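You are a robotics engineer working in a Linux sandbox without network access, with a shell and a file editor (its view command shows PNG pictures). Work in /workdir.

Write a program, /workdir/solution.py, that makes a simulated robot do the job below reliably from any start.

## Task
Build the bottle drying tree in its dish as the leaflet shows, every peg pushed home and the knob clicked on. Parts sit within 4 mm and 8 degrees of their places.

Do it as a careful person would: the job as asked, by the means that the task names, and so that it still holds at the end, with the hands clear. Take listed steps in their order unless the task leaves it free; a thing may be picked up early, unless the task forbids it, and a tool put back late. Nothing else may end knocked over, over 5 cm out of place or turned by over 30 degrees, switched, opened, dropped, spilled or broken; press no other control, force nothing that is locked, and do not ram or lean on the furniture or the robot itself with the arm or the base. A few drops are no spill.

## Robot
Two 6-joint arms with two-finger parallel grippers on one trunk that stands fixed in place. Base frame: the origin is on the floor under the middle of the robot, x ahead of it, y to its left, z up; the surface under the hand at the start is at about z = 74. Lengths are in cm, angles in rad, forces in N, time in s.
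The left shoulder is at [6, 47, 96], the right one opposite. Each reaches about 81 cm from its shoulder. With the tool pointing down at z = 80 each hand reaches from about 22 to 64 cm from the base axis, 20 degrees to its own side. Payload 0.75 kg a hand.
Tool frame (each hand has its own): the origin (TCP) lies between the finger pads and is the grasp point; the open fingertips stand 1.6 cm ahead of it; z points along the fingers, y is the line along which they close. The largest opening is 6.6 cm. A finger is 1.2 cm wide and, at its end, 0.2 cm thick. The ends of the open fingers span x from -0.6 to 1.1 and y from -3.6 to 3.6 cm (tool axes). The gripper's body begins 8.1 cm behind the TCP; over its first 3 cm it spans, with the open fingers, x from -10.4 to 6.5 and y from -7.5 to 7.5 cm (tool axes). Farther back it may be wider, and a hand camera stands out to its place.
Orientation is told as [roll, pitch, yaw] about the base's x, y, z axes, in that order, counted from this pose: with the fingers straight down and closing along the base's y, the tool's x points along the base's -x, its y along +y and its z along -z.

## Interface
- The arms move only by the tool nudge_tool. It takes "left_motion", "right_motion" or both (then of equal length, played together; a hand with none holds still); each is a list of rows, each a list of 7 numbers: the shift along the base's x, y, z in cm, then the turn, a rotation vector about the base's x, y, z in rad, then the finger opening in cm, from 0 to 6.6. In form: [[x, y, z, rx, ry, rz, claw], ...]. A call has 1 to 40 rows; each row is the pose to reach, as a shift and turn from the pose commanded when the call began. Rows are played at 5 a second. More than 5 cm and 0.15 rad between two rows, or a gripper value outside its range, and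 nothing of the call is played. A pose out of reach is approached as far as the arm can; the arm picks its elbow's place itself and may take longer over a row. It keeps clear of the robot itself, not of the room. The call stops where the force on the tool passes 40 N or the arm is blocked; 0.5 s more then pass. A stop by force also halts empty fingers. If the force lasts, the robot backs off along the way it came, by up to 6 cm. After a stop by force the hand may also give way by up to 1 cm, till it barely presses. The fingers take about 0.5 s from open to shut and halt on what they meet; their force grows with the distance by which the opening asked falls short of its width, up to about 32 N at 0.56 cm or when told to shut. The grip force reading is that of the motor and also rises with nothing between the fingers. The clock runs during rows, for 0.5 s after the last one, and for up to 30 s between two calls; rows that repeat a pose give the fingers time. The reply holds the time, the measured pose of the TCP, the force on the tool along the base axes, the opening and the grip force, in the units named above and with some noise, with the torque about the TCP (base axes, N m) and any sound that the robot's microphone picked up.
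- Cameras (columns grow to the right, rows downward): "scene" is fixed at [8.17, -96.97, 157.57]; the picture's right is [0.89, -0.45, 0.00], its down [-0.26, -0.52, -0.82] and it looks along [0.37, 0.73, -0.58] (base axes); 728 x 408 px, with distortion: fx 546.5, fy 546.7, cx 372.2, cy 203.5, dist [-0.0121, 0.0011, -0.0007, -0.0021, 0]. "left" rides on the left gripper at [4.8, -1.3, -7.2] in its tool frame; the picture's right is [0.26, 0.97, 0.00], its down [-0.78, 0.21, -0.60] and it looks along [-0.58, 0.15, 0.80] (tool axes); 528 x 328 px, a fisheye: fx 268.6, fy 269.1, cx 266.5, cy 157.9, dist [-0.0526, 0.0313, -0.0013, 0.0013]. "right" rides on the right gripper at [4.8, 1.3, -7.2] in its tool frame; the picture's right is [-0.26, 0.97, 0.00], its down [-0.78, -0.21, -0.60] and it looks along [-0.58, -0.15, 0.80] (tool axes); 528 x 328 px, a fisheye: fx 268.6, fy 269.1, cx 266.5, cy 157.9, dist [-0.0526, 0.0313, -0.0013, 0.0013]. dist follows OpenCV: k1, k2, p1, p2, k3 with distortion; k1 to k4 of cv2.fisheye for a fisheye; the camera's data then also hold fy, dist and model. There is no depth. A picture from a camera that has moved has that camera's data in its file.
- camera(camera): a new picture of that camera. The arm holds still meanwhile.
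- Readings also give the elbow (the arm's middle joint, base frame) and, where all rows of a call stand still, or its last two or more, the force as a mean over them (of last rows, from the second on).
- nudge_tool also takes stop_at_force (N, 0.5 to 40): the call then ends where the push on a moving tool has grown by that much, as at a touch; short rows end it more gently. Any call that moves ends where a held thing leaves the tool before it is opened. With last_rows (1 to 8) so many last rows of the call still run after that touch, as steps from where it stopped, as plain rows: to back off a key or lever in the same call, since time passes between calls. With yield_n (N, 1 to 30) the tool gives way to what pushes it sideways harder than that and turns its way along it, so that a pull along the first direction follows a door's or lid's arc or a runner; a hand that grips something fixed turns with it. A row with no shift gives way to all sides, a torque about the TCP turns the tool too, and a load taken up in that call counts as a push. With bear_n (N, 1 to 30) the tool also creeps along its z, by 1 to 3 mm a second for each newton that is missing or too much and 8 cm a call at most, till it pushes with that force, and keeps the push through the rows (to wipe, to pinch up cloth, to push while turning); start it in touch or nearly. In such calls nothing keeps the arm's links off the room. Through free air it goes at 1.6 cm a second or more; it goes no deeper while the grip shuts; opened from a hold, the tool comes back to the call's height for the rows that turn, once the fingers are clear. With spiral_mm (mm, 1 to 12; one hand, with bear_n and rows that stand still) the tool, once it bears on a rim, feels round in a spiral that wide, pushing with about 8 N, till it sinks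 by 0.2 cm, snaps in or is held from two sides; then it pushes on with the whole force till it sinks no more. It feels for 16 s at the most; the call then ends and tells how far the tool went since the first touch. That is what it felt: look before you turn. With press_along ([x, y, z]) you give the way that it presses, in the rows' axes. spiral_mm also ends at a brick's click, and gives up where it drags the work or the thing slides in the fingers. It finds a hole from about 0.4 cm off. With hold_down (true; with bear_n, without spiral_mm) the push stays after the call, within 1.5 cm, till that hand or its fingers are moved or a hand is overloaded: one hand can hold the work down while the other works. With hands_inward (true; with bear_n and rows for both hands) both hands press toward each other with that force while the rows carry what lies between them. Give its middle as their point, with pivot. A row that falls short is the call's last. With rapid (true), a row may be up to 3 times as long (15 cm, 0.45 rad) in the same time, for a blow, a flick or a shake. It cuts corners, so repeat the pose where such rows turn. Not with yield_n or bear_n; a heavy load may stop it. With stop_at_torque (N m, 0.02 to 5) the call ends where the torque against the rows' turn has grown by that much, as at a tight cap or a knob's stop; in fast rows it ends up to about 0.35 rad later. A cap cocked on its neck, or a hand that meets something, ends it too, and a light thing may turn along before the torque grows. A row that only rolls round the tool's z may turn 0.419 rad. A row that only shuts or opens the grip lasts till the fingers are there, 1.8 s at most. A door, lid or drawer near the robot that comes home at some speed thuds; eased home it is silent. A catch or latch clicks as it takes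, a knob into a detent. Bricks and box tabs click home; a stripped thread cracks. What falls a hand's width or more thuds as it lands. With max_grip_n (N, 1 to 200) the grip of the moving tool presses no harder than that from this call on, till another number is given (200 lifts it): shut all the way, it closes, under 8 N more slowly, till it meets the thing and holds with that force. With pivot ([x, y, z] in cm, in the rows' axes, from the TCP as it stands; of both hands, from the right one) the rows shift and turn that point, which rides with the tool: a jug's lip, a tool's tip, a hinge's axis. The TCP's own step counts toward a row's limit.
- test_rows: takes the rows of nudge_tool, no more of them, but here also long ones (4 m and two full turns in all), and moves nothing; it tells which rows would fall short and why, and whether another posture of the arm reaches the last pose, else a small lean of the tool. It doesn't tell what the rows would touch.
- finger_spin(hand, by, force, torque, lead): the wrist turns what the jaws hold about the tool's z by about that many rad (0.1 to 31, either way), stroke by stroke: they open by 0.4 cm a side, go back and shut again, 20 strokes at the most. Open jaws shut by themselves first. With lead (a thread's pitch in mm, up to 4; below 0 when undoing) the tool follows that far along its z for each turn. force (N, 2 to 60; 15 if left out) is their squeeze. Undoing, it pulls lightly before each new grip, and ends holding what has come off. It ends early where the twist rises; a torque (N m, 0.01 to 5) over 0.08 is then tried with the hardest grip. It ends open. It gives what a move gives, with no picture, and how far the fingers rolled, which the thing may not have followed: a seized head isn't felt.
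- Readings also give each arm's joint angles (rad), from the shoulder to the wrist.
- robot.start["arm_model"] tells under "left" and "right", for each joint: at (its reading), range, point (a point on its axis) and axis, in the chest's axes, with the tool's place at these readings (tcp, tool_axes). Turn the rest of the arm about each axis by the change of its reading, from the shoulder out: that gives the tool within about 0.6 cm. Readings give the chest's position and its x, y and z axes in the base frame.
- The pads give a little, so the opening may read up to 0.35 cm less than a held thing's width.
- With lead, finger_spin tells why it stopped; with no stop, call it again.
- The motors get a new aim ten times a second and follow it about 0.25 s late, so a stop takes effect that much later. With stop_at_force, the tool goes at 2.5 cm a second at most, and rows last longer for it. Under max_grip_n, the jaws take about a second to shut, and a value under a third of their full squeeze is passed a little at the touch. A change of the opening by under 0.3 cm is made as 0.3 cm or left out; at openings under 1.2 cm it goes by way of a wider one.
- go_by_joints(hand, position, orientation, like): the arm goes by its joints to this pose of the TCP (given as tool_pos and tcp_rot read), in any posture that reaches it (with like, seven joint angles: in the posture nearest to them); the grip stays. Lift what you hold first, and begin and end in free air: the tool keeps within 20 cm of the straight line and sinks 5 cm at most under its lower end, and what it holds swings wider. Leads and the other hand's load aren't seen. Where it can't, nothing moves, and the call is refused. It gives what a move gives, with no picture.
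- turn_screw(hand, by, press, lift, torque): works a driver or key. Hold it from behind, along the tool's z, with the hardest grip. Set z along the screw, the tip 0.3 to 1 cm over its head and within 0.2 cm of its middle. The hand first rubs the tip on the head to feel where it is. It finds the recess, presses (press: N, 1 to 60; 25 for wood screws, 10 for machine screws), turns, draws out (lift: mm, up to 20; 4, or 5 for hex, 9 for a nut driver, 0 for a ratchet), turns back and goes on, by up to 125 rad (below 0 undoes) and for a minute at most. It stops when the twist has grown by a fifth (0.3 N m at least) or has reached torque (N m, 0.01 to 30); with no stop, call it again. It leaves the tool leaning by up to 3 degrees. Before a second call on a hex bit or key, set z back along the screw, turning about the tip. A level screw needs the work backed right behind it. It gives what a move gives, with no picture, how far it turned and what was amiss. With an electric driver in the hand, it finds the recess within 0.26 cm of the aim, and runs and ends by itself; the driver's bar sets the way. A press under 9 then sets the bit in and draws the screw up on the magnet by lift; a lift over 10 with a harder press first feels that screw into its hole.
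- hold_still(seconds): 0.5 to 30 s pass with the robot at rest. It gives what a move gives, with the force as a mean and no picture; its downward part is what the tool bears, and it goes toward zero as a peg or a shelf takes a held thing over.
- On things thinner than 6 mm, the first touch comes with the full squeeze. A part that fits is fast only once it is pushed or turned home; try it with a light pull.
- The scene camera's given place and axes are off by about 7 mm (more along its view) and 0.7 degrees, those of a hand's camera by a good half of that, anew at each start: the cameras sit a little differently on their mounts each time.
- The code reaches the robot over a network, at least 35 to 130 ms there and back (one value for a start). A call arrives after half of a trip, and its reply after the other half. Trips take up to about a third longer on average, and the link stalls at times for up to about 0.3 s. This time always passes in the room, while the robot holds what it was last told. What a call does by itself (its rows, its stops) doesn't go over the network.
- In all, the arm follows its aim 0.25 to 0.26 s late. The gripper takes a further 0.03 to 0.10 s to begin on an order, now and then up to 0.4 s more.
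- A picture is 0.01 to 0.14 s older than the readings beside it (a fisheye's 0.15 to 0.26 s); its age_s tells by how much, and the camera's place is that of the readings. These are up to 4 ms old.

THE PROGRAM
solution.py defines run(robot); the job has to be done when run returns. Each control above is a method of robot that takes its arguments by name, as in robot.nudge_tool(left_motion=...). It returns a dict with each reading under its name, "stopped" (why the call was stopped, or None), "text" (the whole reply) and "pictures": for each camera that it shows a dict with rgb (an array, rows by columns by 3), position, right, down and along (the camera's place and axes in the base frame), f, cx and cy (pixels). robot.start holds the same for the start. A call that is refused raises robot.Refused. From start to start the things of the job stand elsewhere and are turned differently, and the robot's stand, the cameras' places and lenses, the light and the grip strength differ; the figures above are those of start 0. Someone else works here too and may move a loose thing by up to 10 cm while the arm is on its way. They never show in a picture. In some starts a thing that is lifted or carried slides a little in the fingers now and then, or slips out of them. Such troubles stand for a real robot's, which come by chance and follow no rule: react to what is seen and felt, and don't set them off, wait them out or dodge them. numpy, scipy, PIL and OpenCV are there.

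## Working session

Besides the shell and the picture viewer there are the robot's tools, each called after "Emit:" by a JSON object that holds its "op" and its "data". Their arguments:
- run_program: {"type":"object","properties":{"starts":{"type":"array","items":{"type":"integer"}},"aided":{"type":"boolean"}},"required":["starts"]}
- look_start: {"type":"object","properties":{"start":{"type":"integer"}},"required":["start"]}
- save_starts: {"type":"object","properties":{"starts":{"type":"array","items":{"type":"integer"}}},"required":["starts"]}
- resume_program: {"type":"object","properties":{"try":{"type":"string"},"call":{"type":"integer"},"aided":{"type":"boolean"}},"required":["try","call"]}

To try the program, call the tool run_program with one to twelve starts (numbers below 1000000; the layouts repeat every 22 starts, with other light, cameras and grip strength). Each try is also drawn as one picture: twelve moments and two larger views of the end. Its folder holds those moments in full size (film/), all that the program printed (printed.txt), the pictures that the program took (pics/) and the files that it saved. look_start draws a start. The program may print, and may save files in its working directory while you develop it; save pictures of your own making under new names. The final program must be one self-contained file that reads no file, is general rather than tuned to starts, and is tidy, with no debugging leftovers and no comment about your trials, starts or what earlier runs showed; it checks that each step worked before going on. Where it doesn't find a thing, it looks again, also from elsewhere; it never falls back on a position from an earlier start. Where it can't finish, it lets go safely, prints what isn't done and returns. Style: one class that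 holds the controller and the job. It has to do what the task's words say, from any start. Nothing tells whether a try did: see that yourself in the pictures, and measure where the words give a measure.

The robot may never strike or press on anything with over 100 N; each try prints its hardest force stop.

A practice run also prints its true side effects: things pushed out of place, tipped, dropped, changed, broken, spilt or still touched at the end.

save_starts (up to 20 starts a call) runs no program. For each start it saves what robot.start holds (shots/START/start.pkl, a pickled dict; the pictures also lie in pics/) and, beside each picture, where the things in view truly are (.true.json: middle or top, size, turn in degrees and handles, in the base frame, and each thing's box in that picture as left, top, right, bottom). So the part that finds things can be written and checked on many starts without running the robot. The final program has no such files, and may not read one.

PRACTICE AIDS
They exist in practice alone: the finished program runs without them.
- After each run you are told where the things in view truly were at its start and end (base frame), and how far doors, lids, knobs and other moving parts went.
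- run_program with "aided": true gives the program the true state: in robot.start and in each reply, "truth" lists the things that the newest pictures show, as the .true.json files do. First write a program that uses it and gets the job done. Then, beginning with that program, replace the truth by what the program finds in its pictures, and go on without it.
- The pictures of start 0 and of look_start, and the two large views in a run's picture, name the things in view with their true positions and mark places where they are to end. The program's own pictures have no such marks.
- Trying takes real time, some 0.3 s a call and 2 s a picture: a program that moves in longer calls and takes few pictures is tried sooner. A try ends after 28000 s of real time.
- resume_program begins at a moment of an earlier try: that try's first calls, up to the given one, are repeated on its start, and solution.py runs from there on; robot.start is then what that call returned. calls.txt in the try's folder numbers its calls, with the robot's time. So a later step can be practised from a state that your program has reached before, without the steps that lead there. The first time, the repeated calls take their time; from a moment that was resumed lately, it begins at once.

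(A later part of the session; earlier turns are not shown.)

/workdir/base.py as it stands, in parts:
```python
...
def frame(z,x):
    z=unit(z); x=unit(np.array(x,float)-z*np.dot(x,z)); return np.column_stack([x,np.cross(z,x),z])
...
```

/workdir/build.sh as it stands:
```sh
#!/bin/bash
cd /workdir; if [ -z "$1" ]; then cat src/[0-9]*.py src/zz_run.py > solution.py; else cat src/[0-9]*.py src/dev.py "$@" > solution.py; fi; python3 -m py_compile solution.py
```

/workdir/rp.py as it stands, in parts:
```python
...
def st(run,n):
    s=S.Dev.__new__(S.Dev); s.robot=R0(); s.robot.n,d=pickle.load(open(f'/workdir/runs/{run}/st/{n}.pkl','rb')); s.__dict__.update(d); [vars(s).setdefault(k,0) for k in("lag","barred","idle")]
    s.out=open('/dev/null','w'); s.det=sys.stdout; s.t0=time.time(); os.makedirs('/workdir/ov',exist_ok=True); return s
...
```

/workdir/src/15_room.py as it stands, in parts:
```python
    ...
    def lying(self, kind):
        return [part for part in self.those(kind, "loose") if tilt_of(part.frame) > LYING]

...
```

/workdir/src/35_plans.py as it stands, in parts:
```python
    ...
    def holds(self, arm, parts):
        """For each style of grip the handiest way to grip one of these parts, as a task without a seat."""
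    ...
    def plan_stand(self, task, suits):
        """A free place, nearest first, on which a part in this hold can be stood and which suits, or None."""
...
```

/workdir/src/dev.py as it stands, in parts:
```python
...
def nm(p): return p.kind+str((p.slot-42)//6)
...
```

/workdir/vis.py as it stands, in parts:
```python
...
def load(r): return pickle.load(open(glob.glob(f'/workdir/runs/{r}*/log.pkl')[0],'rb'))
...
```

View /workdir/runs/035_start29/film.png

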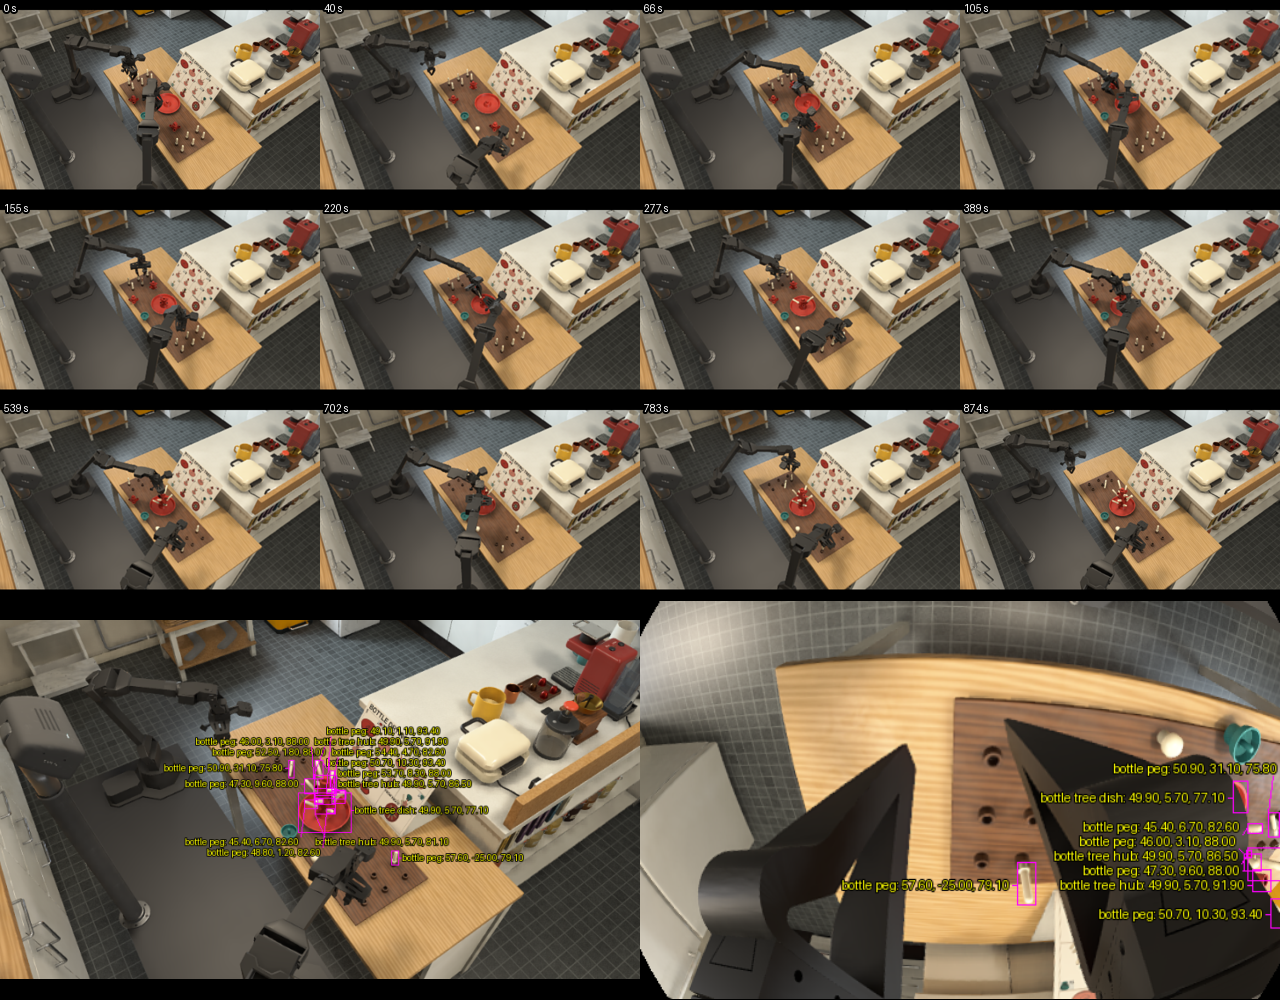

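```bash
cd /workdir; ls runs/035_start29/pics | tail -30; tail -45 runs/035_start29/calls.txt | tr '\n' ';'; echo; cat src/dev.py; cat rp.py
```

```text
467_right.json
467_right.png
470_left.json
470_left.png
471_right.json
471_right.png
480_left.json
480_left.png
482_left.json
482_left.png
485_left.json
485_left.png
488_left.json
488_left.png
495_left.json
495_left.png
497_right.json
497_right.png
501_left.json
501_left.png
502_right.json
502_right.png
522_left.json
522_left.png
523_right.json
523_right.png
526_left.json
526_left.png
527_right.json
527_right.png
433 782.5 s nudge_tool;434 782.6 s camera;435 784.3 s nudge_tool;436 786.7 s nudge_tool;437 786.8 s camera;438 789.3 s nudge_tool;439 791.7 s nudge_tool;440 794.1 s nudge_tool;441 795.4 s nudge_tool;442 797.0 s nudge_tool;443 800.2 s nudge_tool;444 800.3 s camera;445 804.6 s nudge_tool;446 804.7 s camera;447 806.5 s nudge_tool;448 808.9 s nudge_tool;449 811.4 s nudge_tool;450 811.5 s camera;451 812.0 s camera;452 814.8 s nudge_tool;453 817.2 s nudge_tool;454 819.9 s nudge_tool;455 822.3 s nudge_tool;456 824.7 s nudge_tool;457 827.1 s nudge_tool;458 829.5 s nudge_tool;459 831.9 s nudge_tool;460 834.4 s nudge_tool;461 836.8 s nudge_tool;462 839.2 s nudge_tool;463 841.7 s nudge_tool;464 844.1 s nudge_tool;465 846.5 s nudge_tool;466 849.0 s nudge_tool;467 851.4 s nudge_tool;468 853.8 s nudge_tool;469 855.6 s nudge_tool;470 855.7 s camera;471 856.3 s camera;472 858.1 s nudge_tool;473 860.5 s nudge_tool;474 860.6 s camera;475 861.2 s camera;476 870.7 s nudge_tool;477 874.1 s nudge_tool;


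import pickle,os,time,traceback
np.set_printoptions(precision=2,suppress=True,linewidth=200)
RESUME=None
MAXSTEPS=999
MAXTROUBLE=5
MAXREAL=3000
class Done(BaseException): pass
class Spy:
    def __init__(s,robot):
        s.r=robot; s.start=robot.start; s.Refused=robot.Refused; s.n=0; s.truth=robot.start.get('truth'); s.log=[]
    def __getattr__(s,k):
        f=getattr(s.r,k)
        def g(**kw):
            o=f(**kw); s.n+=1; s.truth=o.get('truth',s.truth)
            if k=='camera': s.log.append((s.n,k,kw,o))
            return o
        return g
def F(v,d=2): return '('+' '.join('%.*f'%(d,x) for x in v)+')'
def nm(p): return p.kind+str((p.slot-42)//6)
class Dev(TreeBuilder):
    def __init__(s,robot):
        s.robot=Spy(robot); s.steps=0; s.nstep=0; s.troubles=0
        os.makedirs('ov',exist_ok=True); os.makedirs('st',exist_ok=True); s.out=open('dev.txt','w'); s.det=open('det.txt','w'); s.t0=time.time()
        if RESUME:
            s.robot.n,d=pickle.load(open(RESUME,'rb')); s.__dict__.update(d); s.nstep-=1; [vars(s).setdefault(k,0) for k in('lag','barred','idle')]
        else: super().__init__(s.robot); s.wake()
    def say(s,*a):
        for f in (s.out,s.det): print('[%d]'%s.robot.n,*a,file=f,flush=True)
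    def detail(s,*a): print('[%d]  '%s.robot.n,*a,file=s.det,flush=True)
    def note(s,reply):
        super().note(reply)
        if reply['stopped'] or reply.get('heard'): s.say('  !!',reply['stopped'],reply.get('heard'))
        a=getattr(s,'moving',None)
        if a and (a.load or s.h0 is not None):
            if s.h0 is None: s.h0=s.t_grip
            s.detail('mv hand %.1f z%.2f'%(np.degrees(heading(s.tool(a)@inverse(s.h0))),(s.tool(a)-s.h0)[2,3]),'w',s.width(a),'f',F(reply[a.name+'_wrist_force'],0),s.tree())
        if 'out of reach' in reply['text']: s.say('  !! reach',[(k[:5],v[:150]) for k,v in reply.items() if 'out of reach' in k])
    def checkpoint(s,name):
        d={k:v for k,v in s.__dict__.items() if k not in('robot','out','det','lastfit','t0','steps','troubles')}
        pickle.dump((s.robot.n,d),open(f'st/{name}.pkl','wb'))
    def step(s):
        s.nstep+=1; s.checkpoint('%d'%s.robot.n); s.steps+=1
        if s.steps>MAXSTEPS or s.troubles>=MAXTROUBLE or time.time()-s.t0>MAXREAL: raise Done()
        s.detail('STEP t=%.0f real %.0f'%(s.reading['t'],time.time()-s.t0)); s.n0=s.robot.n
        down=['%s%s t%s y%d'%(t['name'].split()[-1],F(t['centre'],1),t.get('tilt'),t['yaw']) for t in s.robot.truth or [] if t['centre'][2]<78.3 and t['name'].split()[-1] in('peg','hub') or t['name'].split()[-1] in('cup','knob','dish') and t.get('tilt',0)>20 and t['centre'][2]<80]
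        if down and down!=getattr(s,'down',0): s.say('  DOWN',down); s.down=down
        super().step()
    def attempt(s,f,*a):
        try: f(*a)
        except (Trouble,s.robot.Refused) as e: s.troubles+=1; s.say('TROUBLE',e,'/'.join(dict.fromkeys(x.name for x in traceback.extract_tb(e.__traceback__)[1:])))
    def new_view(s,arm,picture,width):
        v=super().new_view(arm,picture,width); v.n=s.robot.n; v.big=cv2.resize(picture['rgb'],None,fx=2,fy=2,interpolation=cv2.INTER_CUBIC); v.txt=[]; return v
    def mark(s,v,places,c):
        for p in places: cv2.circle(v.big,(int(p[0]*2+1),int(p[1]*2+1)),1,c,-1)
    def save(s,v): cv2.imwrite('ov/%04d.jpg'%v.n,v.big[::-1,::-1,::-1])
    def align(s,*a,**k):
        f=s.lastfit=super().align(*a,**k)
        if f: f.places=s.pixels(a[0],carry(nudged(a[2],f.twist),f.points)); f.redness=0
        return f
    def creamy(s,*a): s.lastfit.redness=t=super().creamy(*a); return t
    def true_of(s,p):
        T=[t for t in s.robot.truth or [] if t['name'].split()[-1]==p.kind]
        if not T: return ''
        c=carry(s.place_of(p),UP*{'dish':2.1,'hub':3.5,'peg':4.1,'cup':2.4,'knob':1.8}[p.kind]); t=min(T,key=lambda t:np.linalg.norm(c-t['centre']))
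        if np.linalg.norm(c-t['centre'])>4: return 'T?'
        return 'T'+F(c-t['centre'],1)+('y%.0f'%np.degrees(wrapped(heading(s.place_of(p))-np.radians(t['yaw']),QUARTER)) if p.keyed else '')+('t%d'%t['tilt'] if t['tilt'] and p.kind!='peg' else '')
    def track(s,v,p):
        old=p.frame; s.lastfit=None; ok=super().track(v,p); f=s.lastfit
        if f is not None and f.count>=30:
            s.mark(v,f.places,(0,255,0) if ok else (255,128,0))
            if not ok or p.kind!='peg' or f.surprise>12: v.txt.append('%s%s n%d sh%.2f r%.1f su%.0f d%.2f %s'%('' if ok else 'X',nm(p),f.count,f.share,f.redness,f.surprise,np.linalg.norm(p.frame[:3,3]-old[:3,3]),s.true_of(p) if ok else ''))
        return ok
    def track_load(s,v):
        l=v.arm.load; old=l.frame; ok=super().track_load(v); f=s.lastfit; m=s.true_mount(v.arm); tw=twist_between(m@old,m@l.frame)
        if f is not None: s.mark(v,f.places,(0,255,255) if ok else (255,0,0)); v.txt.append('LOAD%s n%d sh%.2f su%.0f %s%s'%('' if ok else 'X',f.count,f.share,f.surprise,F(tw[:3]*57,0),F(tw[3:])))
        if not ok or np.linalg.norm(carry(m@l.frame@inverse(m@old),PAD)-PAD)>.3 or np.linalg.norm(tw[:3])>.07: s.say('  load',v.arm.name,nm(l.part),v.txt[-1:] )
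        return ok
    def try_place(s,v,p,place):
        s.lastfit=None; super().try_place(v,p,place); f=s.lastfit; ok=p.state=='glimpsed'
        if f is not None: s.mark(v,f.places,(255,255,0) if ok else (255,0,255)); v.txt.append('%s%s%s n%d sh%.2f su%.0f'%('+' if ok else '-',nm(p),F(place[:2,3],0)+('t%.1f'%tilt_of(place) if tilt_of(place) else ''),f.count,f.share,f.surprise))
    def watch(s,a):
        before=[p.state for p in s.parts]; v=super().watch(a); s.save(v); s.detail('see',a.name[0],' | '.join(v.txt))
        for p,b in zip(s.parts,before):
            if p.state=='missing' and b!='missing': s.say('  gone',nm(p),b,F(p.frame[:2,3],0))
        return v
    def find_fingers(s,v):
        ok=super().find_fingers(v); s.detail('fingers',v.arm.name,ok,len(v.arm.pads_seen),v.arm.errors[15:18]); return ok
    def key_spin(s,v,frame,outline):
        r=super().key_spin(v,frame,outline); s.say('  key',v.arm.name,r and '%.0f'%np.degrees(r))
        if r is not None: f=spun(frame,r); s.mark(v,s.pixels(v,carry(f,outline(f)[0])),(255,0,255))
        s.save(v); return r
    def search(s):
        super().search(); s.say('search: unfound',[nm(p) for p in s.unfound()],' '.join(nm(p)+F(p.frame[:2,3],0) for p in s.those(None,'loose') if p.kind not in('peg','holder')))
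    def take(s,T):
        s.detail('take',*['%s %s lean %.2f'%(t.arm.name,nm(t.part),np.arccos(min(1,-t.hold[2,2]))) for t in T]); super().take(T)
    def grip(s,A,o):
        super().grip(A,o)
        if o==0: s.detail('grip',[s.width(a) for a in A])
    def note_load(s,t):
        miss=twist_between(inverse(t.hold),inverse(s.tool(t.arm))@t.part.frame); c=carry(inverse(s.tool(t.arm))@t.part.frame@t.hold,PAD)-PAD
        (s.say if np.linalg.norm(c)>.3 else s.detail)('  got',t.arm.name[0],nm(t.part),'off',F(c),F(miss[:3]*57,0),'w',s.width(t.arm)); s.t_grip=s.tool(t.arm); super().note_load(t)
    def shake(s,moves,*a,**k):
        super().shake(moves,*a,**k)
        if getattr(s,'pressing',None): s.pressing[1].append('%.0fN '%np.linalg.norm(moves[0][2])+''.join(F(s.off_seat(t)) for t in s.pressing[0]))
    def line_up(s,T):
        s.pressing=(T,[])
        try: super().line_up(T)
        finally: L=s.pressing[1]; s.pressing=None; s.detail('line_up',' '.join(x[3:] for x in L[-4:]))
    def press(s,T,trial):
        s.pressing=(T,['from '+''.join(F(s.off_seat(t)) for t in T)]); r=None
        try: r=super().press(T,trial); return r
        finally:
            L=s.pressing[1]; s.pressing=None; s.detail('press','\n      '.join(L)); s.say('  press',r,L[0][5:],'->',L[-1])
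    def assemble(s,T):
        s.say('assemble@%d'%s.n0,*['%s %s c%.1f'%(t.arm.name[0],nm(t.part),t.cost) for t in T],'t=%.0f'%s.reading['t']); super().assemble(T)
    def leave(s,T):
        if T: s.say('  leave',*['%.2f'%s.off_seat(t)[2] for t in T])
        super().leave(T)
    def check_seats(s,A,P):
        P0=list(P); super().check_seats(A,P)
        s.say('  seat',*[nm(p)+F((inverse(p.parent.frame@p.seat)@p.frame)[:3,3])+(' PROUD' if p.proud else '') for p in P0],s.true_of(P0[0]) if len(P0)==1 else '')
    def move_tree(s,t,M):
        n=s.n0; s.moving=t.arm; s.h0=None
        try: super().move_tree(t,M)
        finally: s.moving=None
        M=M[-1]; s.say('move@%d'%n,t.arm.name[0],'lean %.1f'%np.arccos(min(1,-t.hold[2,2])),'lead %d by %.0f'%(t.lead,np.degrees(heading(M[-1]))),'turned %.0f'%np.degrees(s.turned()),F(s.dish.frame[:2,3],1),s.true_of(t.part),s.tree())
    def tree(s):
        T=sorted([t for t in s.robot.truth or [] if t['name'].split()[-1] in('hub','dish') and np.linalg.norm(np.subtract(t['centre'][:2],s.dish.frame[:2,3]))<4],key=lambda t:t['centre'][2])
        return 'true yaws '+' '.join('%d%s%s'%(t['yaw'],'/t%d'%t['tilt'] if t['tilt'] else '','/z%.1f'%t['centre'][2] if round(t['centre'][2],1) not in(77.1,81.1,86.5,91.9) else '') for t in T) if T else ''
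    def final(s):
        T=s.robot.truth
        if not T: return ''
        k=lambda n:[t for t in T if t['name'].split()[-1]==n]
        if not k('dish'): return 'no dish'
        d=np.array(k('dish')[0]['centre']); H=sorted(k('hub'),key=lambda t:t['centre'][2]); out=[]
        for p in [p for p in k('peg') if np.hypot(*(p['centre']-d)[:2])<7]:
            h=min(H,key=lambda h:abs(h['centre'][2]+1.5-p['centre'][2])); v=np.subtract(p['centre'],h['centre'])
            out.append((np.hypot(*v[:2])-4.65)*.66+(v[2]-1.5)*.75)
        d0=[t for t in s.robot.start['truth'] if t['name'].endswith('dish')]
        return 'pegs %d proud max %.2f'%(len(out),max(out+[-9]))+' z'+F([t['centre'][2] for t in H+k('cup')+k('knob')],1)+' '+s.tree()+(' dish moved %.1f %d'%(np.linalg.norm(d-d0[0]['centre']),k('dish')[0]['yaw']-d0[0]['yaw']) if d0 else '')
    def put_down(s,a,f): s.say('put_down',nm(a.load.part),F(f[:2,3],0)); super().put_down(a,f)
    def lose(s,a): s.say('  LOST',nm(a.load.part),F(s.tool(a)[:3,3],0)); super().lose(a)
def job(s): s.build()
def run(robot):
    s=Dev(robot)
    try: job(s)
    except Done: pass
    except Exception: s.say(traceback.format_exc()); print(traceback.format_exc())
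    s.say('END t=%.0f real %.0f'%(s.reading['t'],time.time()-s.t0),s.undone(s.home),s.final())
    pickle.dump(s.robot.log,open('log.pkl','wb'))
"""offline replay helper: st(run,n) -> Dev state without robot; pic(run,n) -> camera reply"""
import pickle,sys,numpy as np,os,cv2,time
import solution as S
sys.modules['__main__'].__dict__.update({k:v for k,v in S.__dict__.items() if not k.startswith('__')})
class R0: 
    n=0; truth=None
    class Refused(Exception): pass
def st(run,n):
    s=S.Dev.__new__(S.Dev); s.robot=R0(); s.robot.n,d=pickle.load(open(f'/workdir/runs/{run}/st/{n}.pkl','rb')); s.__dict__.update(d); [vars(s).setdefault(k,0) for k in("lag","barred","idle")]
    s.out=open('/dev/null','w'); s.det=sys.stdout; s.t0=time.time(); os.makedirs('/workdir/ov',exist_ok=True); return s
_L={}
def pic(run,n):
    if run not in _L: _L[run]={m:o for m,c,k,o in pickle.load(open(f'/workdir/runs/{run}/log.pkl','rb'))}
    return _L[run][n]
def use(s,run,n):
    o=pic(run,n); s.robot.n=n; s.robot.truth=o.get('truth'); s.robot.camera=lambda camera:o
    if 'left_tool_pos' in o: s.reading=o
    return s.arms[list(o['pictures'])[0]]
```

```bash
cd /workdir; python3 - <<'E'
import json,glob,os,numpy as np
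for s in (29,):
    out=[]
    for f in sorted(glob.glob(f'runs/035_start{s}/pics/*.json')):
        if 'true' in f: continue
        d=json.load(open(f)); n=os.path.basename(f)[:-5]
        if 'left' in n: out.append(n[:3]+str(np.round(d['position']).astype(int).tolist()).replace(' ',''))
    print(' '.join(out))
E
```

```text
000[31,21,109] 006[35,11,102] 008[52,22,94] 011[40,5,94] 013[46,14,94] 034[41,30,95] 036[35,35,95] 039[27,36,95] 041[23,29,95] 043[26,14,95] 046[46,12,90] 048[50,16,90] 067[44,20,89] 069[44,20,89] 076[44,20,89] 090[44,19,89] 094[44,19,89] 098[45,10,93] 102[46,10,91] 113[42,11,93] 115[48,27,94] 121[48,27,89] 131[48,23,90] 138[48,21,88] 160[48,19,85] 164[47,23,90] 169[42,11,91] 172[43,11,90] 184[40,0,91] 186[43,30,91] 191[44,32,88] 201[49,20,91] 207[48,19,88] 225[48,17,86] 229[47,22,90] 233[50,16,90] 236[50,17,89] 245[42,7,100] 248[42,7,100] 253[43,7,97] 266[43,7,95] 270[41,8,98] 274[40,27,94] 279[40,27,90] 288[43,21,96] 294[43,19,93] 314[44,17,90] 318[42,21,96] 322[39,8,97] 325[41,8,95] 337[52,17,96] 339[42,7,100] 342[42,7,98] 354[45,12,99] 356[35,37,94] 362[36,37,89] 370[52,23,95] 376[52,22,93] 394[52,20,91] 399[52,24,96] 402[38,19,97] 407[25,17,88] 410[26,17,87] 419[42,6,104] 422[42,6,104] 427[42,6,101] 440[42,6,99] 444[40,7,102] 447[51,17,102] 450[51,16,100] 463[42,13,103] 465[60,35,94] 470[60,34,89] 480[37,37,100] 482[42,34,95] 485[61,35,94] 488[61,35,89] 495[51,23,101] 501[51,21,99] 522[51,19,96] 526[52,24,101]
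```

```bash
cd /workdir; python3 - <<'E'
import cv2,numpy as np
ims=[cv2.imread(f'runs/035_start29/pics/{n}_left.png')[::-1,::-1] for n in (465,470,480,482,485,488)]
cv2.imwrite('v/a.png',np.vstack([np.hstack(ims[:2]),np.hstack(ims[2:4]),np.hstack(ims[4:])]))
E
```

```text
(no output)
```

View /workdir/v/a.png

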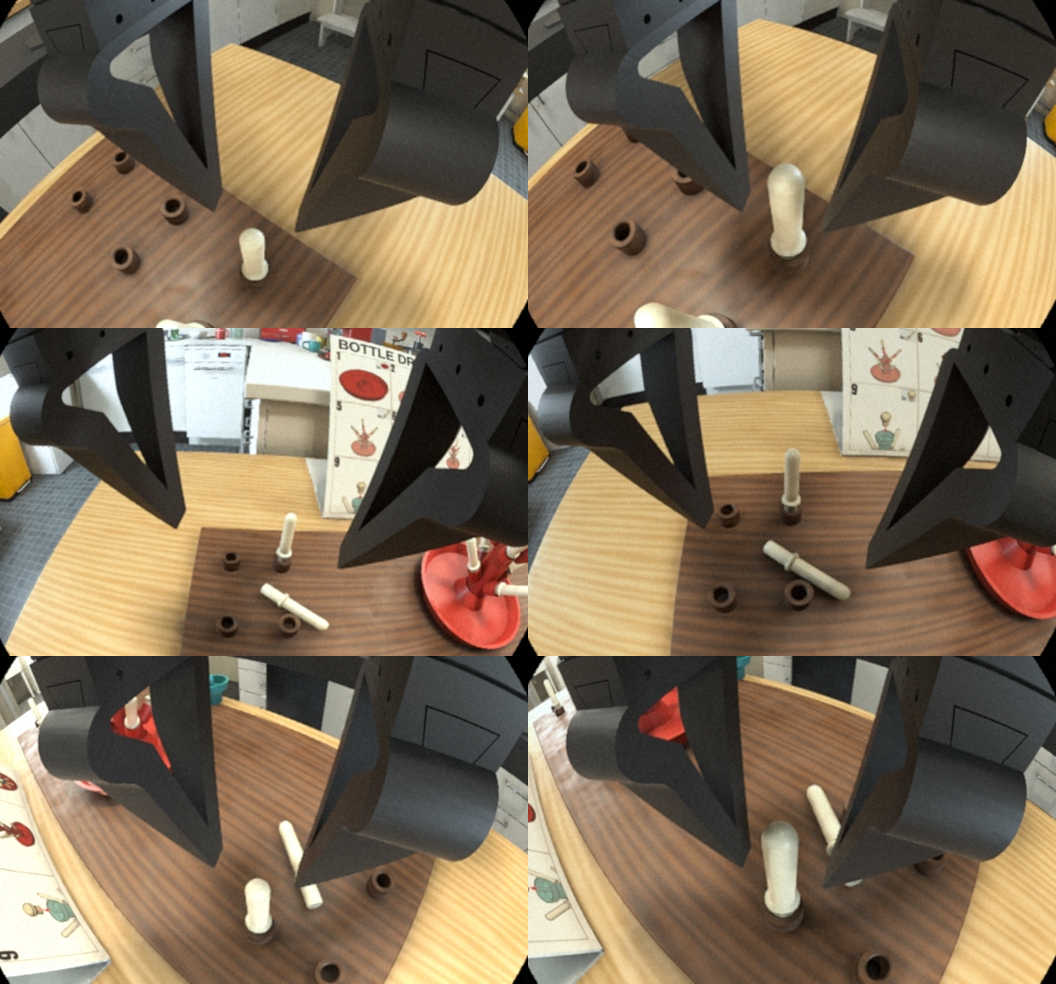

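View /workdir/runs/035_start24/film.png

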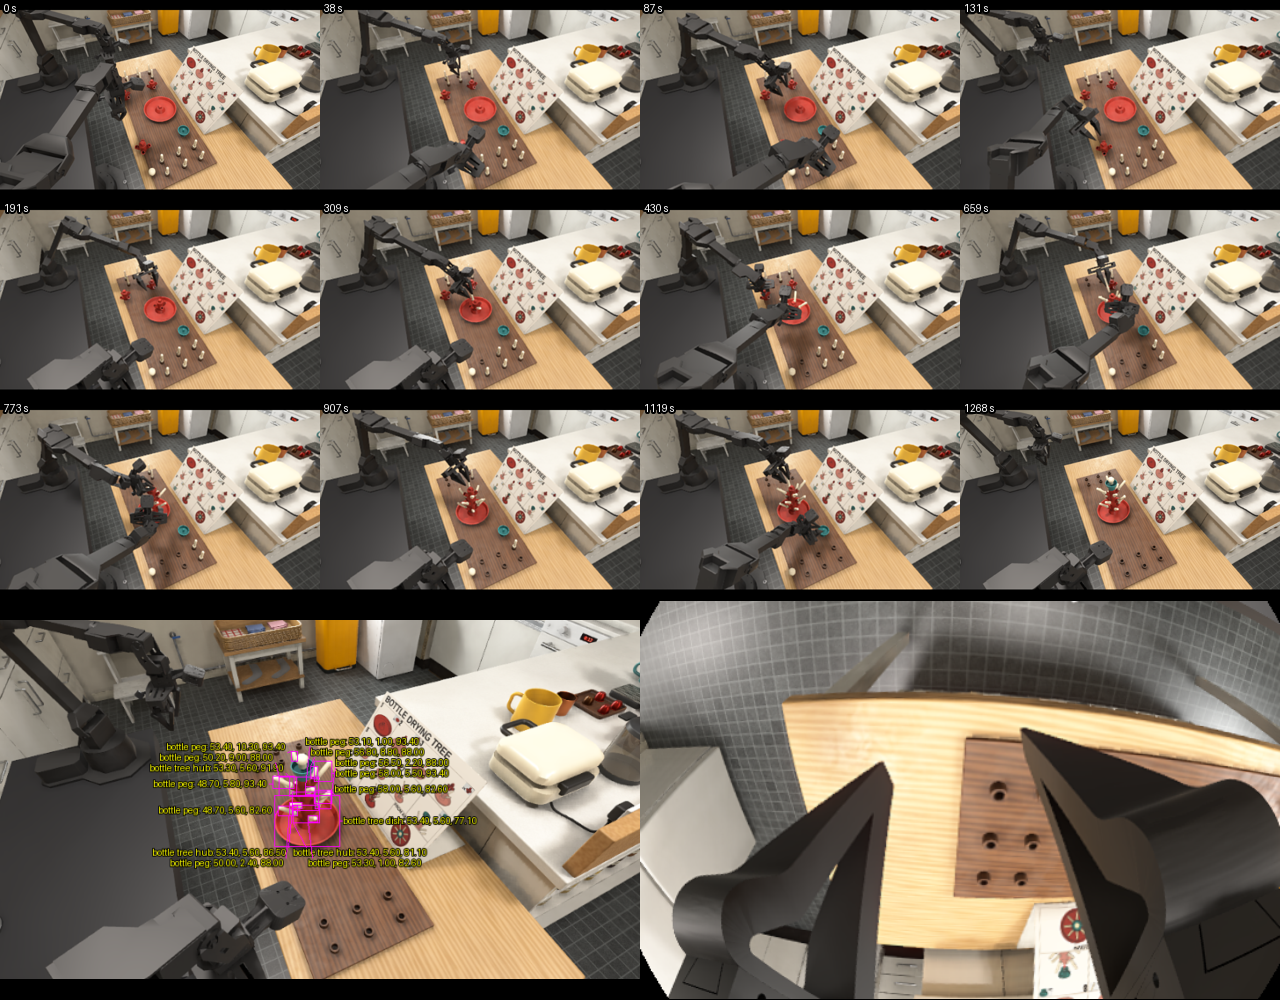

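View /workdir/runs/035_start25/film.png

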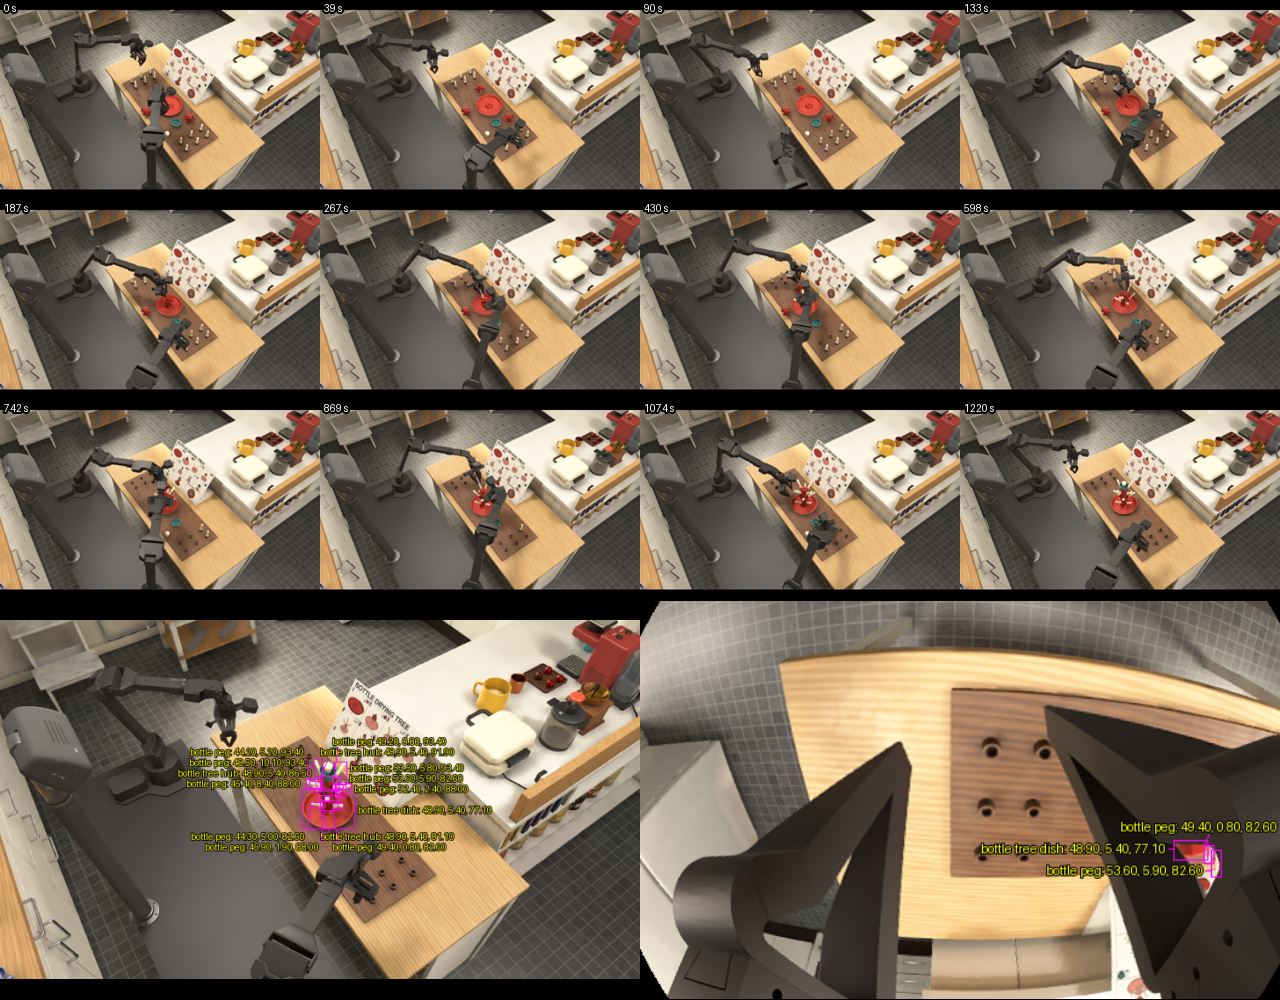

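```bash
cd /workdir
ls -lt x*.py | head -4; cat x.py; for f in $(ls -t x[0-9].py | head -2); do echo "== $f"; cat $f; done; cat ov.py; cat ed.py; grep -l "LOST" runs/*/dev.txt | head -20
```

```text
-rw-r--r-- 1 agent agent   74 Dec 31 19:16 x2.py
-rw-r--r-- 1 agent agent 1901 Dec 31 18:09 x1.py
-rw-r--r-- 1 agent agent   27 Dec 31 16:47 x.py
-rw-r--r-- 1 agent agent  915 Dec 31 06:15 x9.py
MAXTROUBLE=6; MAXREAL=3600
== x2.py
MAXTROUBLE=6; MAXREAL=3600; RESUME='/workdir/runs/032_start11/st/497.pkl'
== x1.py
MAXTROUBLE=99
def truth(s,kind):
    return [(F(t['centre'],1),t['tilt']) for t in s.robot.truth or [] if t['name'].split()[-1]==kind and (t['tilt']>1 or kind in('cup','knob'))]
def job(s):
    rng=np.random.default_rng(int(abs(s.reading['left_tool_pos'][0])*100))
    for a in s.arms.values():
        if not a.calibrated: s.calibrate(a)
    s.search()
    if s.unfound(): s.search()
    for kind in ('peg',)*4:
        s.checkpoint('%d'%s.robot.n)
        try:
            T=[t for a in s.arms.values() for t in s.holds(a,[p for p in s.those(kind,'loose') if tilt_of(p.frame)<LYING])]
            t=min(T,key=lambda t:t.cost+rng.uniform(0,.5)-.5*(not t.part.rack)); a=t.arm; p=t.part
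            s.take([t]); s.withdraw()
            C=[np.array([s.leaflet_foot()+x,s.dish.frame[1,3]-a.sign*y,78+rng.uniform(0,6)]) for x in range(-27,-8,2) for y in range(10,26,2)]
            c=max(C,key=lambda c:gap_between(np.array([[c[0],c[1],77,1]]),s.obstacles()))
            s.travel(a,pose(turn(rng.normal(0,.15,3)),c)@pose(s.place_of(p)[:3,:3])@inverse(s.in_hand(a)))
            s.grip([a],4.5); s.lose(a); s.say('DROP',kind,F(c,0)); s.robot.hold_still(seconds=1.5)
        except Trouble as e: s.say('setup trouble',e); s.attempt(s.withdraw); continue
        for k in range(4):
            s.checkpoint('%d'%s.robot.n); s.attempt(s.withdraw)
            if not all(x.sought for x in s.unfound()): s.search()
            s.say(' state',p.state,F(p.frame[:3,3],1),'tilt %.0f'%np.degrees(tilt_of(p.frame)),truth(s,kind))
            if a.load: s.attempt(s.set_aside,a); continue
            if p.state!='loose' or tilt_of(p.frame)<LYING: break
            def f():
                if not s.relay(p,lambda *_:True): raise Trouble('no relay')
                s.attempt(s.expect,[a],[p])
            n=s.robot.n; s.attempt(f)
            if n==s.robot.n: break
        if p.state=='missing': p.kind='holder'
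import sys,glob,cv2,vis,pickle
r=glob.glob(f'/workdir/runs/{sys.argv[1]}*')[0]; ims=[]; L=None
for n in sys.argv[3:]:
    im=cv2.imread(f'{r}/ov/{int(n):04d}.jpg')
    if im is None:
        L=L or pickle.load(open(r+'/log.pkl','rb')); o=[o for m,c,k,o in L if m==int(n)][0]; im=cv2.resize(list(o['pictures'].values())[0]['rgb'][::-1,::-1,::-1],None,fx=2,fy=2)
    if sys.argv[2]=='c': im=im[220:,300:760]
    im=im.copy(); cv2.putText(im,n,(8,28),0,1,(0,255,255),2); ims.append(im[...,::-1])
vis.mont(ims,4 if sys.argv[2]=='c' else min(len(ims),2 if len(ims)<5 else 3),'v/a.png',1 if sys.argv[2]=='c' else (.8 if len(ims)<5 else .55))
def sub(f, a, b):
    s=open('/workdir/src/'+f).read()
    assert s.count(a) == 1, (f, s.count(a), a)
    open('/workdir/src/'+f,'w').write(s.replace(a, b))
def cut(file,a,b,new):
    s=open('/workdir/src/'+file).read(); i=s.index(a); j=s.index(b,i) if b else len(s); open('/workdir/src/'+file,'w').write(s[:i]+new+s[j:])
runs/025_start11/dev.txt
runs/030_start12/dev.txt
runs/030_start14/dev.txt
runs/030_start16/dev.txt
runs/030_start18/dev.txt
runs/031_start0/dev.txt
runs/031_start14/dev.txt
runs/031_start16/dev.txt
runs/031_start2/dev.txt
runs/032_start6/dev.txt
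```

```bash
cd /workdir; for s in 0 2 14 16; do echo "== $s"; grep -E "DROP|state|TROUBLE|put_down|got|load|setup" runs/031_start$s/dev.txt | cut -c1-210 | head -28; done
```

```text
== 0
[56] DROP peg (45 -22 82)
[61]  state loose (45.5 -21.8 75.0) tilt 1 []
[73] DROP peg (45 -22 83)
[80]  state loose (45.0 -20.2 75.1) tilt 89 [('(44.4 -16.6 75.8)', 93)]
[80] TROUBLE no relay f
[92] DROP peg (57 8 80)
[99]  state loose (51.4 14.4 76.2) tilt 97 [('(48.4 12.1 75.8)', 93), ('(44.4 -16.6 75.8)', 93)]
[99] TROUBLE no relay f
[111] DROP peg (47 -26 81)
[116]  state loose (44.6 -23.6 75.4) tilt 92 [('(48.4 12.1 75.8)', 93), ('(44.1 -16.6 75.8)', 93), ('(45.9 -20.2 75.8)', 93)]
[116] TROUBLE no relay f
== 2
[45]   got l peg7 off (0.04 0.08 0.30) (-0 -0 0) w 1.06
[48] DROP peg (51 21 84)
[65]  state loose (51.5 18.5 75.0) tilt 89 [('(50.3 15.0 75.8)', 93)]
[65] TROUBLE no relay f
[77] DROP peg (51 29 79)
[84]  state loose (47.3 31.9 75.9) tilt 95 [('(44.1 29.1 75.8)', 93), ('(50.3 15.0 75.8)', 93)]
[93]   got l peg8 off (-0.25 -0.22 0.42) (1 -0 0) w 1.04
[94] put_down peg8 (43 11)
[96]   load left peg8 ['LOADX n101 sh0.50 su7 (0 0 0)(0.00 0.00 0.00)']
[107] TROUBLE the peg is not where it was expect
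[167]  state missing (67.1 -24.7 75.0) tilt 0 [('(39.1 9.6 75.5)', 104), ('(50.3 15.0 75.8)', 93)]
[179] DROP peg (51 -11 80)
[186]  state loose (51.3 -11.4 75.0) tilt 1 [('(39.1 9.6 75.5)', 104), ('(50.3 15.0 75.8)', 93)]
[198] DROP peg (51 29 84)
[203]  state loose (51.1 28.7 75.0) tilt 1 [('(39.1 9.6 75.5)', 104), ('(50.3 15.0 75.8)', 93)]
== 14
[91] DROP peg (30 -19 79)
[96]  state loose (30.1 -19.2 75.0) tilt 1 []
[108] DROP peg (30 -19 80)
[125]  state loose (18.9 -8.3 76.6) tilt 93 [('(10.0 -39.2 0.8)', 93)]
[125] TROUBLE no relay f
[137] DROP peg (30 -19 81)
[142]  state loose (30.5 -19.4 75.0) tilt 1 [('(10.0 -39.2 0.8)', 93)]
[154] DROP peg (30 -19 83)
[159]  state loose (30.5 -19.5 75.0) tilt 0 [('(10.0 -39.2 0.8)', 93)]
== 16
[65] DROP peg (40 -1 79)
[71]  state loose (39.2 -1.3 75.0) tilt 1 []
[83] DROP peg (40 -27 81)
[90]  state loose (39.4 -29.1 75.8) tilt 98 [('(39.4 -33.3 75.8)', 93)]
[90] TROUBLE no relay f
[102] DROP peg (40 -1 82)
[108]  state loose (38.4 -0.3 75.9) tilt 93 [('(39.4 -33.3 75.8)', 93), ('(39.2 -4.4 75.8)', 93)]
[117]   got r peg4 off (0.02 -0.14 0.29) (0 -0 -0) w 1.03
[118] put_down peg4 (38 -21)
[131] TROUBLE the peg is not where it was expect
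[135]  state loose (37.5 -20.9 75.0) tilt 1 [('(39.4 -33.3 75.8)', 93)]
[147] DROP peg (48 -27 78)
[152]  state loose (54.5 -31.9 75.6) tilt 86 [('(39.4 -33.3 75.8)', 93), ('(51.0 -30.6 75.8)', 93)]
[162]   got r peg4 off (-0.24 0.13 0.18) (0 -0 -0) w 1.32
[163] put_down peg4 (38 -5)
[165]   load right peg4 ['LOADX n199 sh0.46 su9 (0 0 0)(0.00 0.00 0.00)']
[176] TROUBLE the peg is not where it was expect
[224]  state missing (47.0 -45.7 75.0) tilt 0 [('(39.4 -33.3 75.8)', 93), ('(55.9 -10.6 0.8)', 93)]
```

```bash
cd /workdir; ./build.sh x.py; ls runs/031_start0/st runs/031_start2/st runs/031_start16/st | tr '\n' ' '; cat > t.py <<'E'
from rp import *
for run,n in (('031_start0',80),('031_start0',99),('031_start0',116),('031_start2',65),('031_start16',90)):
    s=st(run,n)
    for p in s.lying('peg'):
        print(run,n,S.nm(p),p.frame[:3,3].round(1),p.frame[:3,2].round(2))
        for a in s.arms.values():
            H=s.holds(a,[p]); print('  ',a.name,[(round(float(np.arccos(-t.hold[2,2])),2),round(float(t.hold[2,3]),1),round(t.cost,1),s.plan_stand(t,lambda*_:True) is not None) for t in H])
E
python3 t.py
```

```text
runs/031_start0/st: 112.pkl 44.pkl 57.pkl 61.pkl 74.pkl 80.pkl 93.pkl 99.pkl  runs/031_start16/st: 103.pkl 131.pkl 135.pkl 148.pkl 176.pkl 52.pkl 66.pkl 71.pkl 84.pkl 90.pkl  runs/031_start2/st: 107.pkl 167.pkl 180.pkl 186.pkl 199.pkl 36.pkl 49.pkl 65.pkl 78.pkl 031_start0 80 peg2 [ 45.  -20.2  75.1] [-0.16  0.99  0.02]
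   left []
   right [(1.45, 4.5, np.float64(2.2), False)]
031_start0 99 peg2 [ 45.  -20.2  75.1] [-0.16  0.99  0.02]
   left []
   right [(1.45, 4.5, np.float64(2.2), False)]
031_start0 99 peg5 [51.4 14.4 76.2] [-0.86 -0.49 -0.12]
   left []
   right []Traceback (most recent call last):
  File "/workdir/t.py", line 3, in <module>
    s=st(run,n)
  File "/workdir/rp.py", line 9, in st
    s=S.Dev.__new__(S.Dev); s.robot=R0(); s.robot.n,d=pickle.load(open(f'/workdir/runs/{run}/st/{n}.pkl','rb')); s.__dict__.update(d); [vars(s).setdefault(k,0) for k in("lag","barred","idle")]
                                                                  ~~~~^^^^^^^^^^^^^^^^^^^^^^^^^^^^^^^^^^^^^^^^
FileNotFoundError: [Errno 2] No such file or directory: '/workdir/runs/031_start0/st/116.pkl'
```

```bash
cd /workdir; grep -B3 -A4 LOST runs/025_start11/dev.txt | cut -c1-220 | head -30; python3 - <<'E'
import json,glob,os,numpy as np
for s,hi in ((24,130),(25,130)):
    out=[]
    for f in sorted(glob.glob(f'runs/035_start{s}/pics/*.json')):
        if 'true' in f: continue
        d=json.load(open(f)); n=os.path.basename(f)[:-5]
        if int(n[:3])<hi: out.append(n[:3]+n[4]+str(np.round(d['position']).astype(int).tolist()).replace(' ',''))
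    print(s,' '.join(out))
E
ls runs/035_start25/film
```

```text
[42] search: unfound [] dish0(57 -1) hub13(62 17) hub14(62 -19) hub15(50 20) cup16(52 -19) knob17(73 7)
[52] assemble@51 l hub13 c0.6 t=88
[54]   !! stopped in row 5 (left hand): the held thing left the tool; the commanded pose is now the measured one None
[55]   LOST hub13 (59 11 90)
[55] TROUBLE a part slipped out of the fingers step/add_part/assemble/line_up/travel/through/perform
[59] search: unfound [] dish0(57 -1) hub13(61 15) hub14(62 -19) hub15(50 20) cup16(52 -19) knob17(73 7)
[69] assemble@68 l hub13 c0.6 t=118
[88]   press True (-0.12 0.01 1.46) -> 4N (0.03 -0.02 0.09)
--
[319]   leave -0.01 -0.03
[323]   seat peg9(0.01 0.01 0.00) peg4(0.00 -0.01 0.26) 
[334]   !! stopped in row 23 (right hand): the held thing left the tool; the commanded pose is now the measured one None
[335]   LOST hub14 (54 -2 91)
[335] TROUBLE a part slipped out of the fingers step/add_pegs/turn_tree/move_tree/through/perform
[353] move@335 r lean 0.6 by 60 turned -35 (54.4 -3.2) T(0.1 -0.4 -0.1)y-0 true yaws -96 -5 -50
[362]   got r hub14 off (0.21 -0.10 0.24) (0 -0 0) w 1.48
[363]   !! stopped in row 18 (right hand): the held thing left the tool; the commanded pose is now the measured one None
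[364]   LOST hub14 (54 -3 92)
[364] TROUBLE a part slipped out of the fingers step/add_pegs/turn_tree/move_tree/through/perform
[375]   got r hub14 off (0.33 0.01 0.29) (0 0 -0) w 1.48
[376]   !! stopped in row 15 (right hand): the held thing left the tool; the commanded pose is now the measured one None
[377]   LOST hub14 (54 -2 92)
[377] TROUBLE a part slipped out of the fingers step/add_pegs/turn_tree/move_tree/through/perform
[396] TROUBLE the hub is not where it was step/add_pegs/turn_tree/move_tree/expect
[396] END t=724 real 1305 {'hub': 1, 'peg': 6, 'cup': 1, 'knob': 1} pegs 12 proud max 33.70 z(78.5 81.1 86.5) true yaws -59 31 -12 dish moved 3.9 31
24 000l[34,23,106] 000r[30,-5,107] 000s[35,-52,152] 006l[35,11,102] 008l[55,23,94] 011l[37,5,94] 013l[48,14,97] 017r[43,-8,99] 020r[46,-8,94] 022r[37,2,94] 025r[41,-29,95] 027r[33,-30,95] 030l[47,29,95] 032l[41,36,95] 034r[27,-33,96] 037r[32,-34,95] 039r[39,-30,100] 041l[48,37,100] 044r[37,-17,100] 046l[39,24,100] 049r[34,-42,100] 051r[40,-31,100] 054l[39,38,100] 056r[35,-29,100] 059l[28,29,100] 061l[33,36,95] 064l[35,29,100] 066r[29,-37,100] 069l[43,12,96] 071r[21,-47,100] 074r[42,-32,95] 076r[46,-39,96] 079r[49,-22,95] 081l[48,11,90] 083l[52,17,87] 086l[33,-4,87] 090l[34,-5,86] 102r[27,-25,100] 104r[29,-24,96] 107r[35,-4,87] 110r[36,-5,85] 119r[50,0,93] 121l[53,22,89] 122r[50,0,93] 123l[53,22,89] 128r[50,0,90] 129l[53,22,89]
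25 000l[39,28,110] 000r[29,-10,108] 000s[-9,-79,217] 006l[35,11,102] 008l[51,19,94] 011l[37,3,94] 013l[44,11,94] 017r[40,-7,102] 020r[51,-15,94] 022r[31,-1,94] 025r[36,-31,95] 027r[28,-32,96] 029r[27,-37,96] 032r[35,-36,95] 034r[38,-39,100] 036r[44,-30,95] 039r[33,-23,100] 041l[25,17,95] 044r[26,-19,100] 046r[29,-36,100] 048r[45,-30,100] 051r[40,-32,100] 053r[19,-27,100] 056r[29,-52,100] 058r[15,-34,100] 061l[47,10,100] 063l[28,16,99] 066r[8,-29,100] 068l[29,24,100] 070l[35,35,95] 073l[27,36,96] 075l[43,34,95] 078l[26,40,95] 080l[29,46,95] 083l[42,9,90] 085l[48,13,90] 088r[48,-22,89] 091r[48,-21,87] 101r[41,-23,100] 103r[44,-21,96] 106r[48,-22,89] 109r[49,-22,87] 119r[44,-2,94] 121l[42,18,89] 122r[44,-2,94] 123l[42,18,89] 128r[45,-3,91] 129l[42,18,90]
00_0s.png
01_39s.png
02_90s.png
03_133s.png
04_187s.png
05_267s.png
06_430s.png
07_598s.png
08_742s.png
09_869s.png
10_1074s.png
11_1220s.png
```

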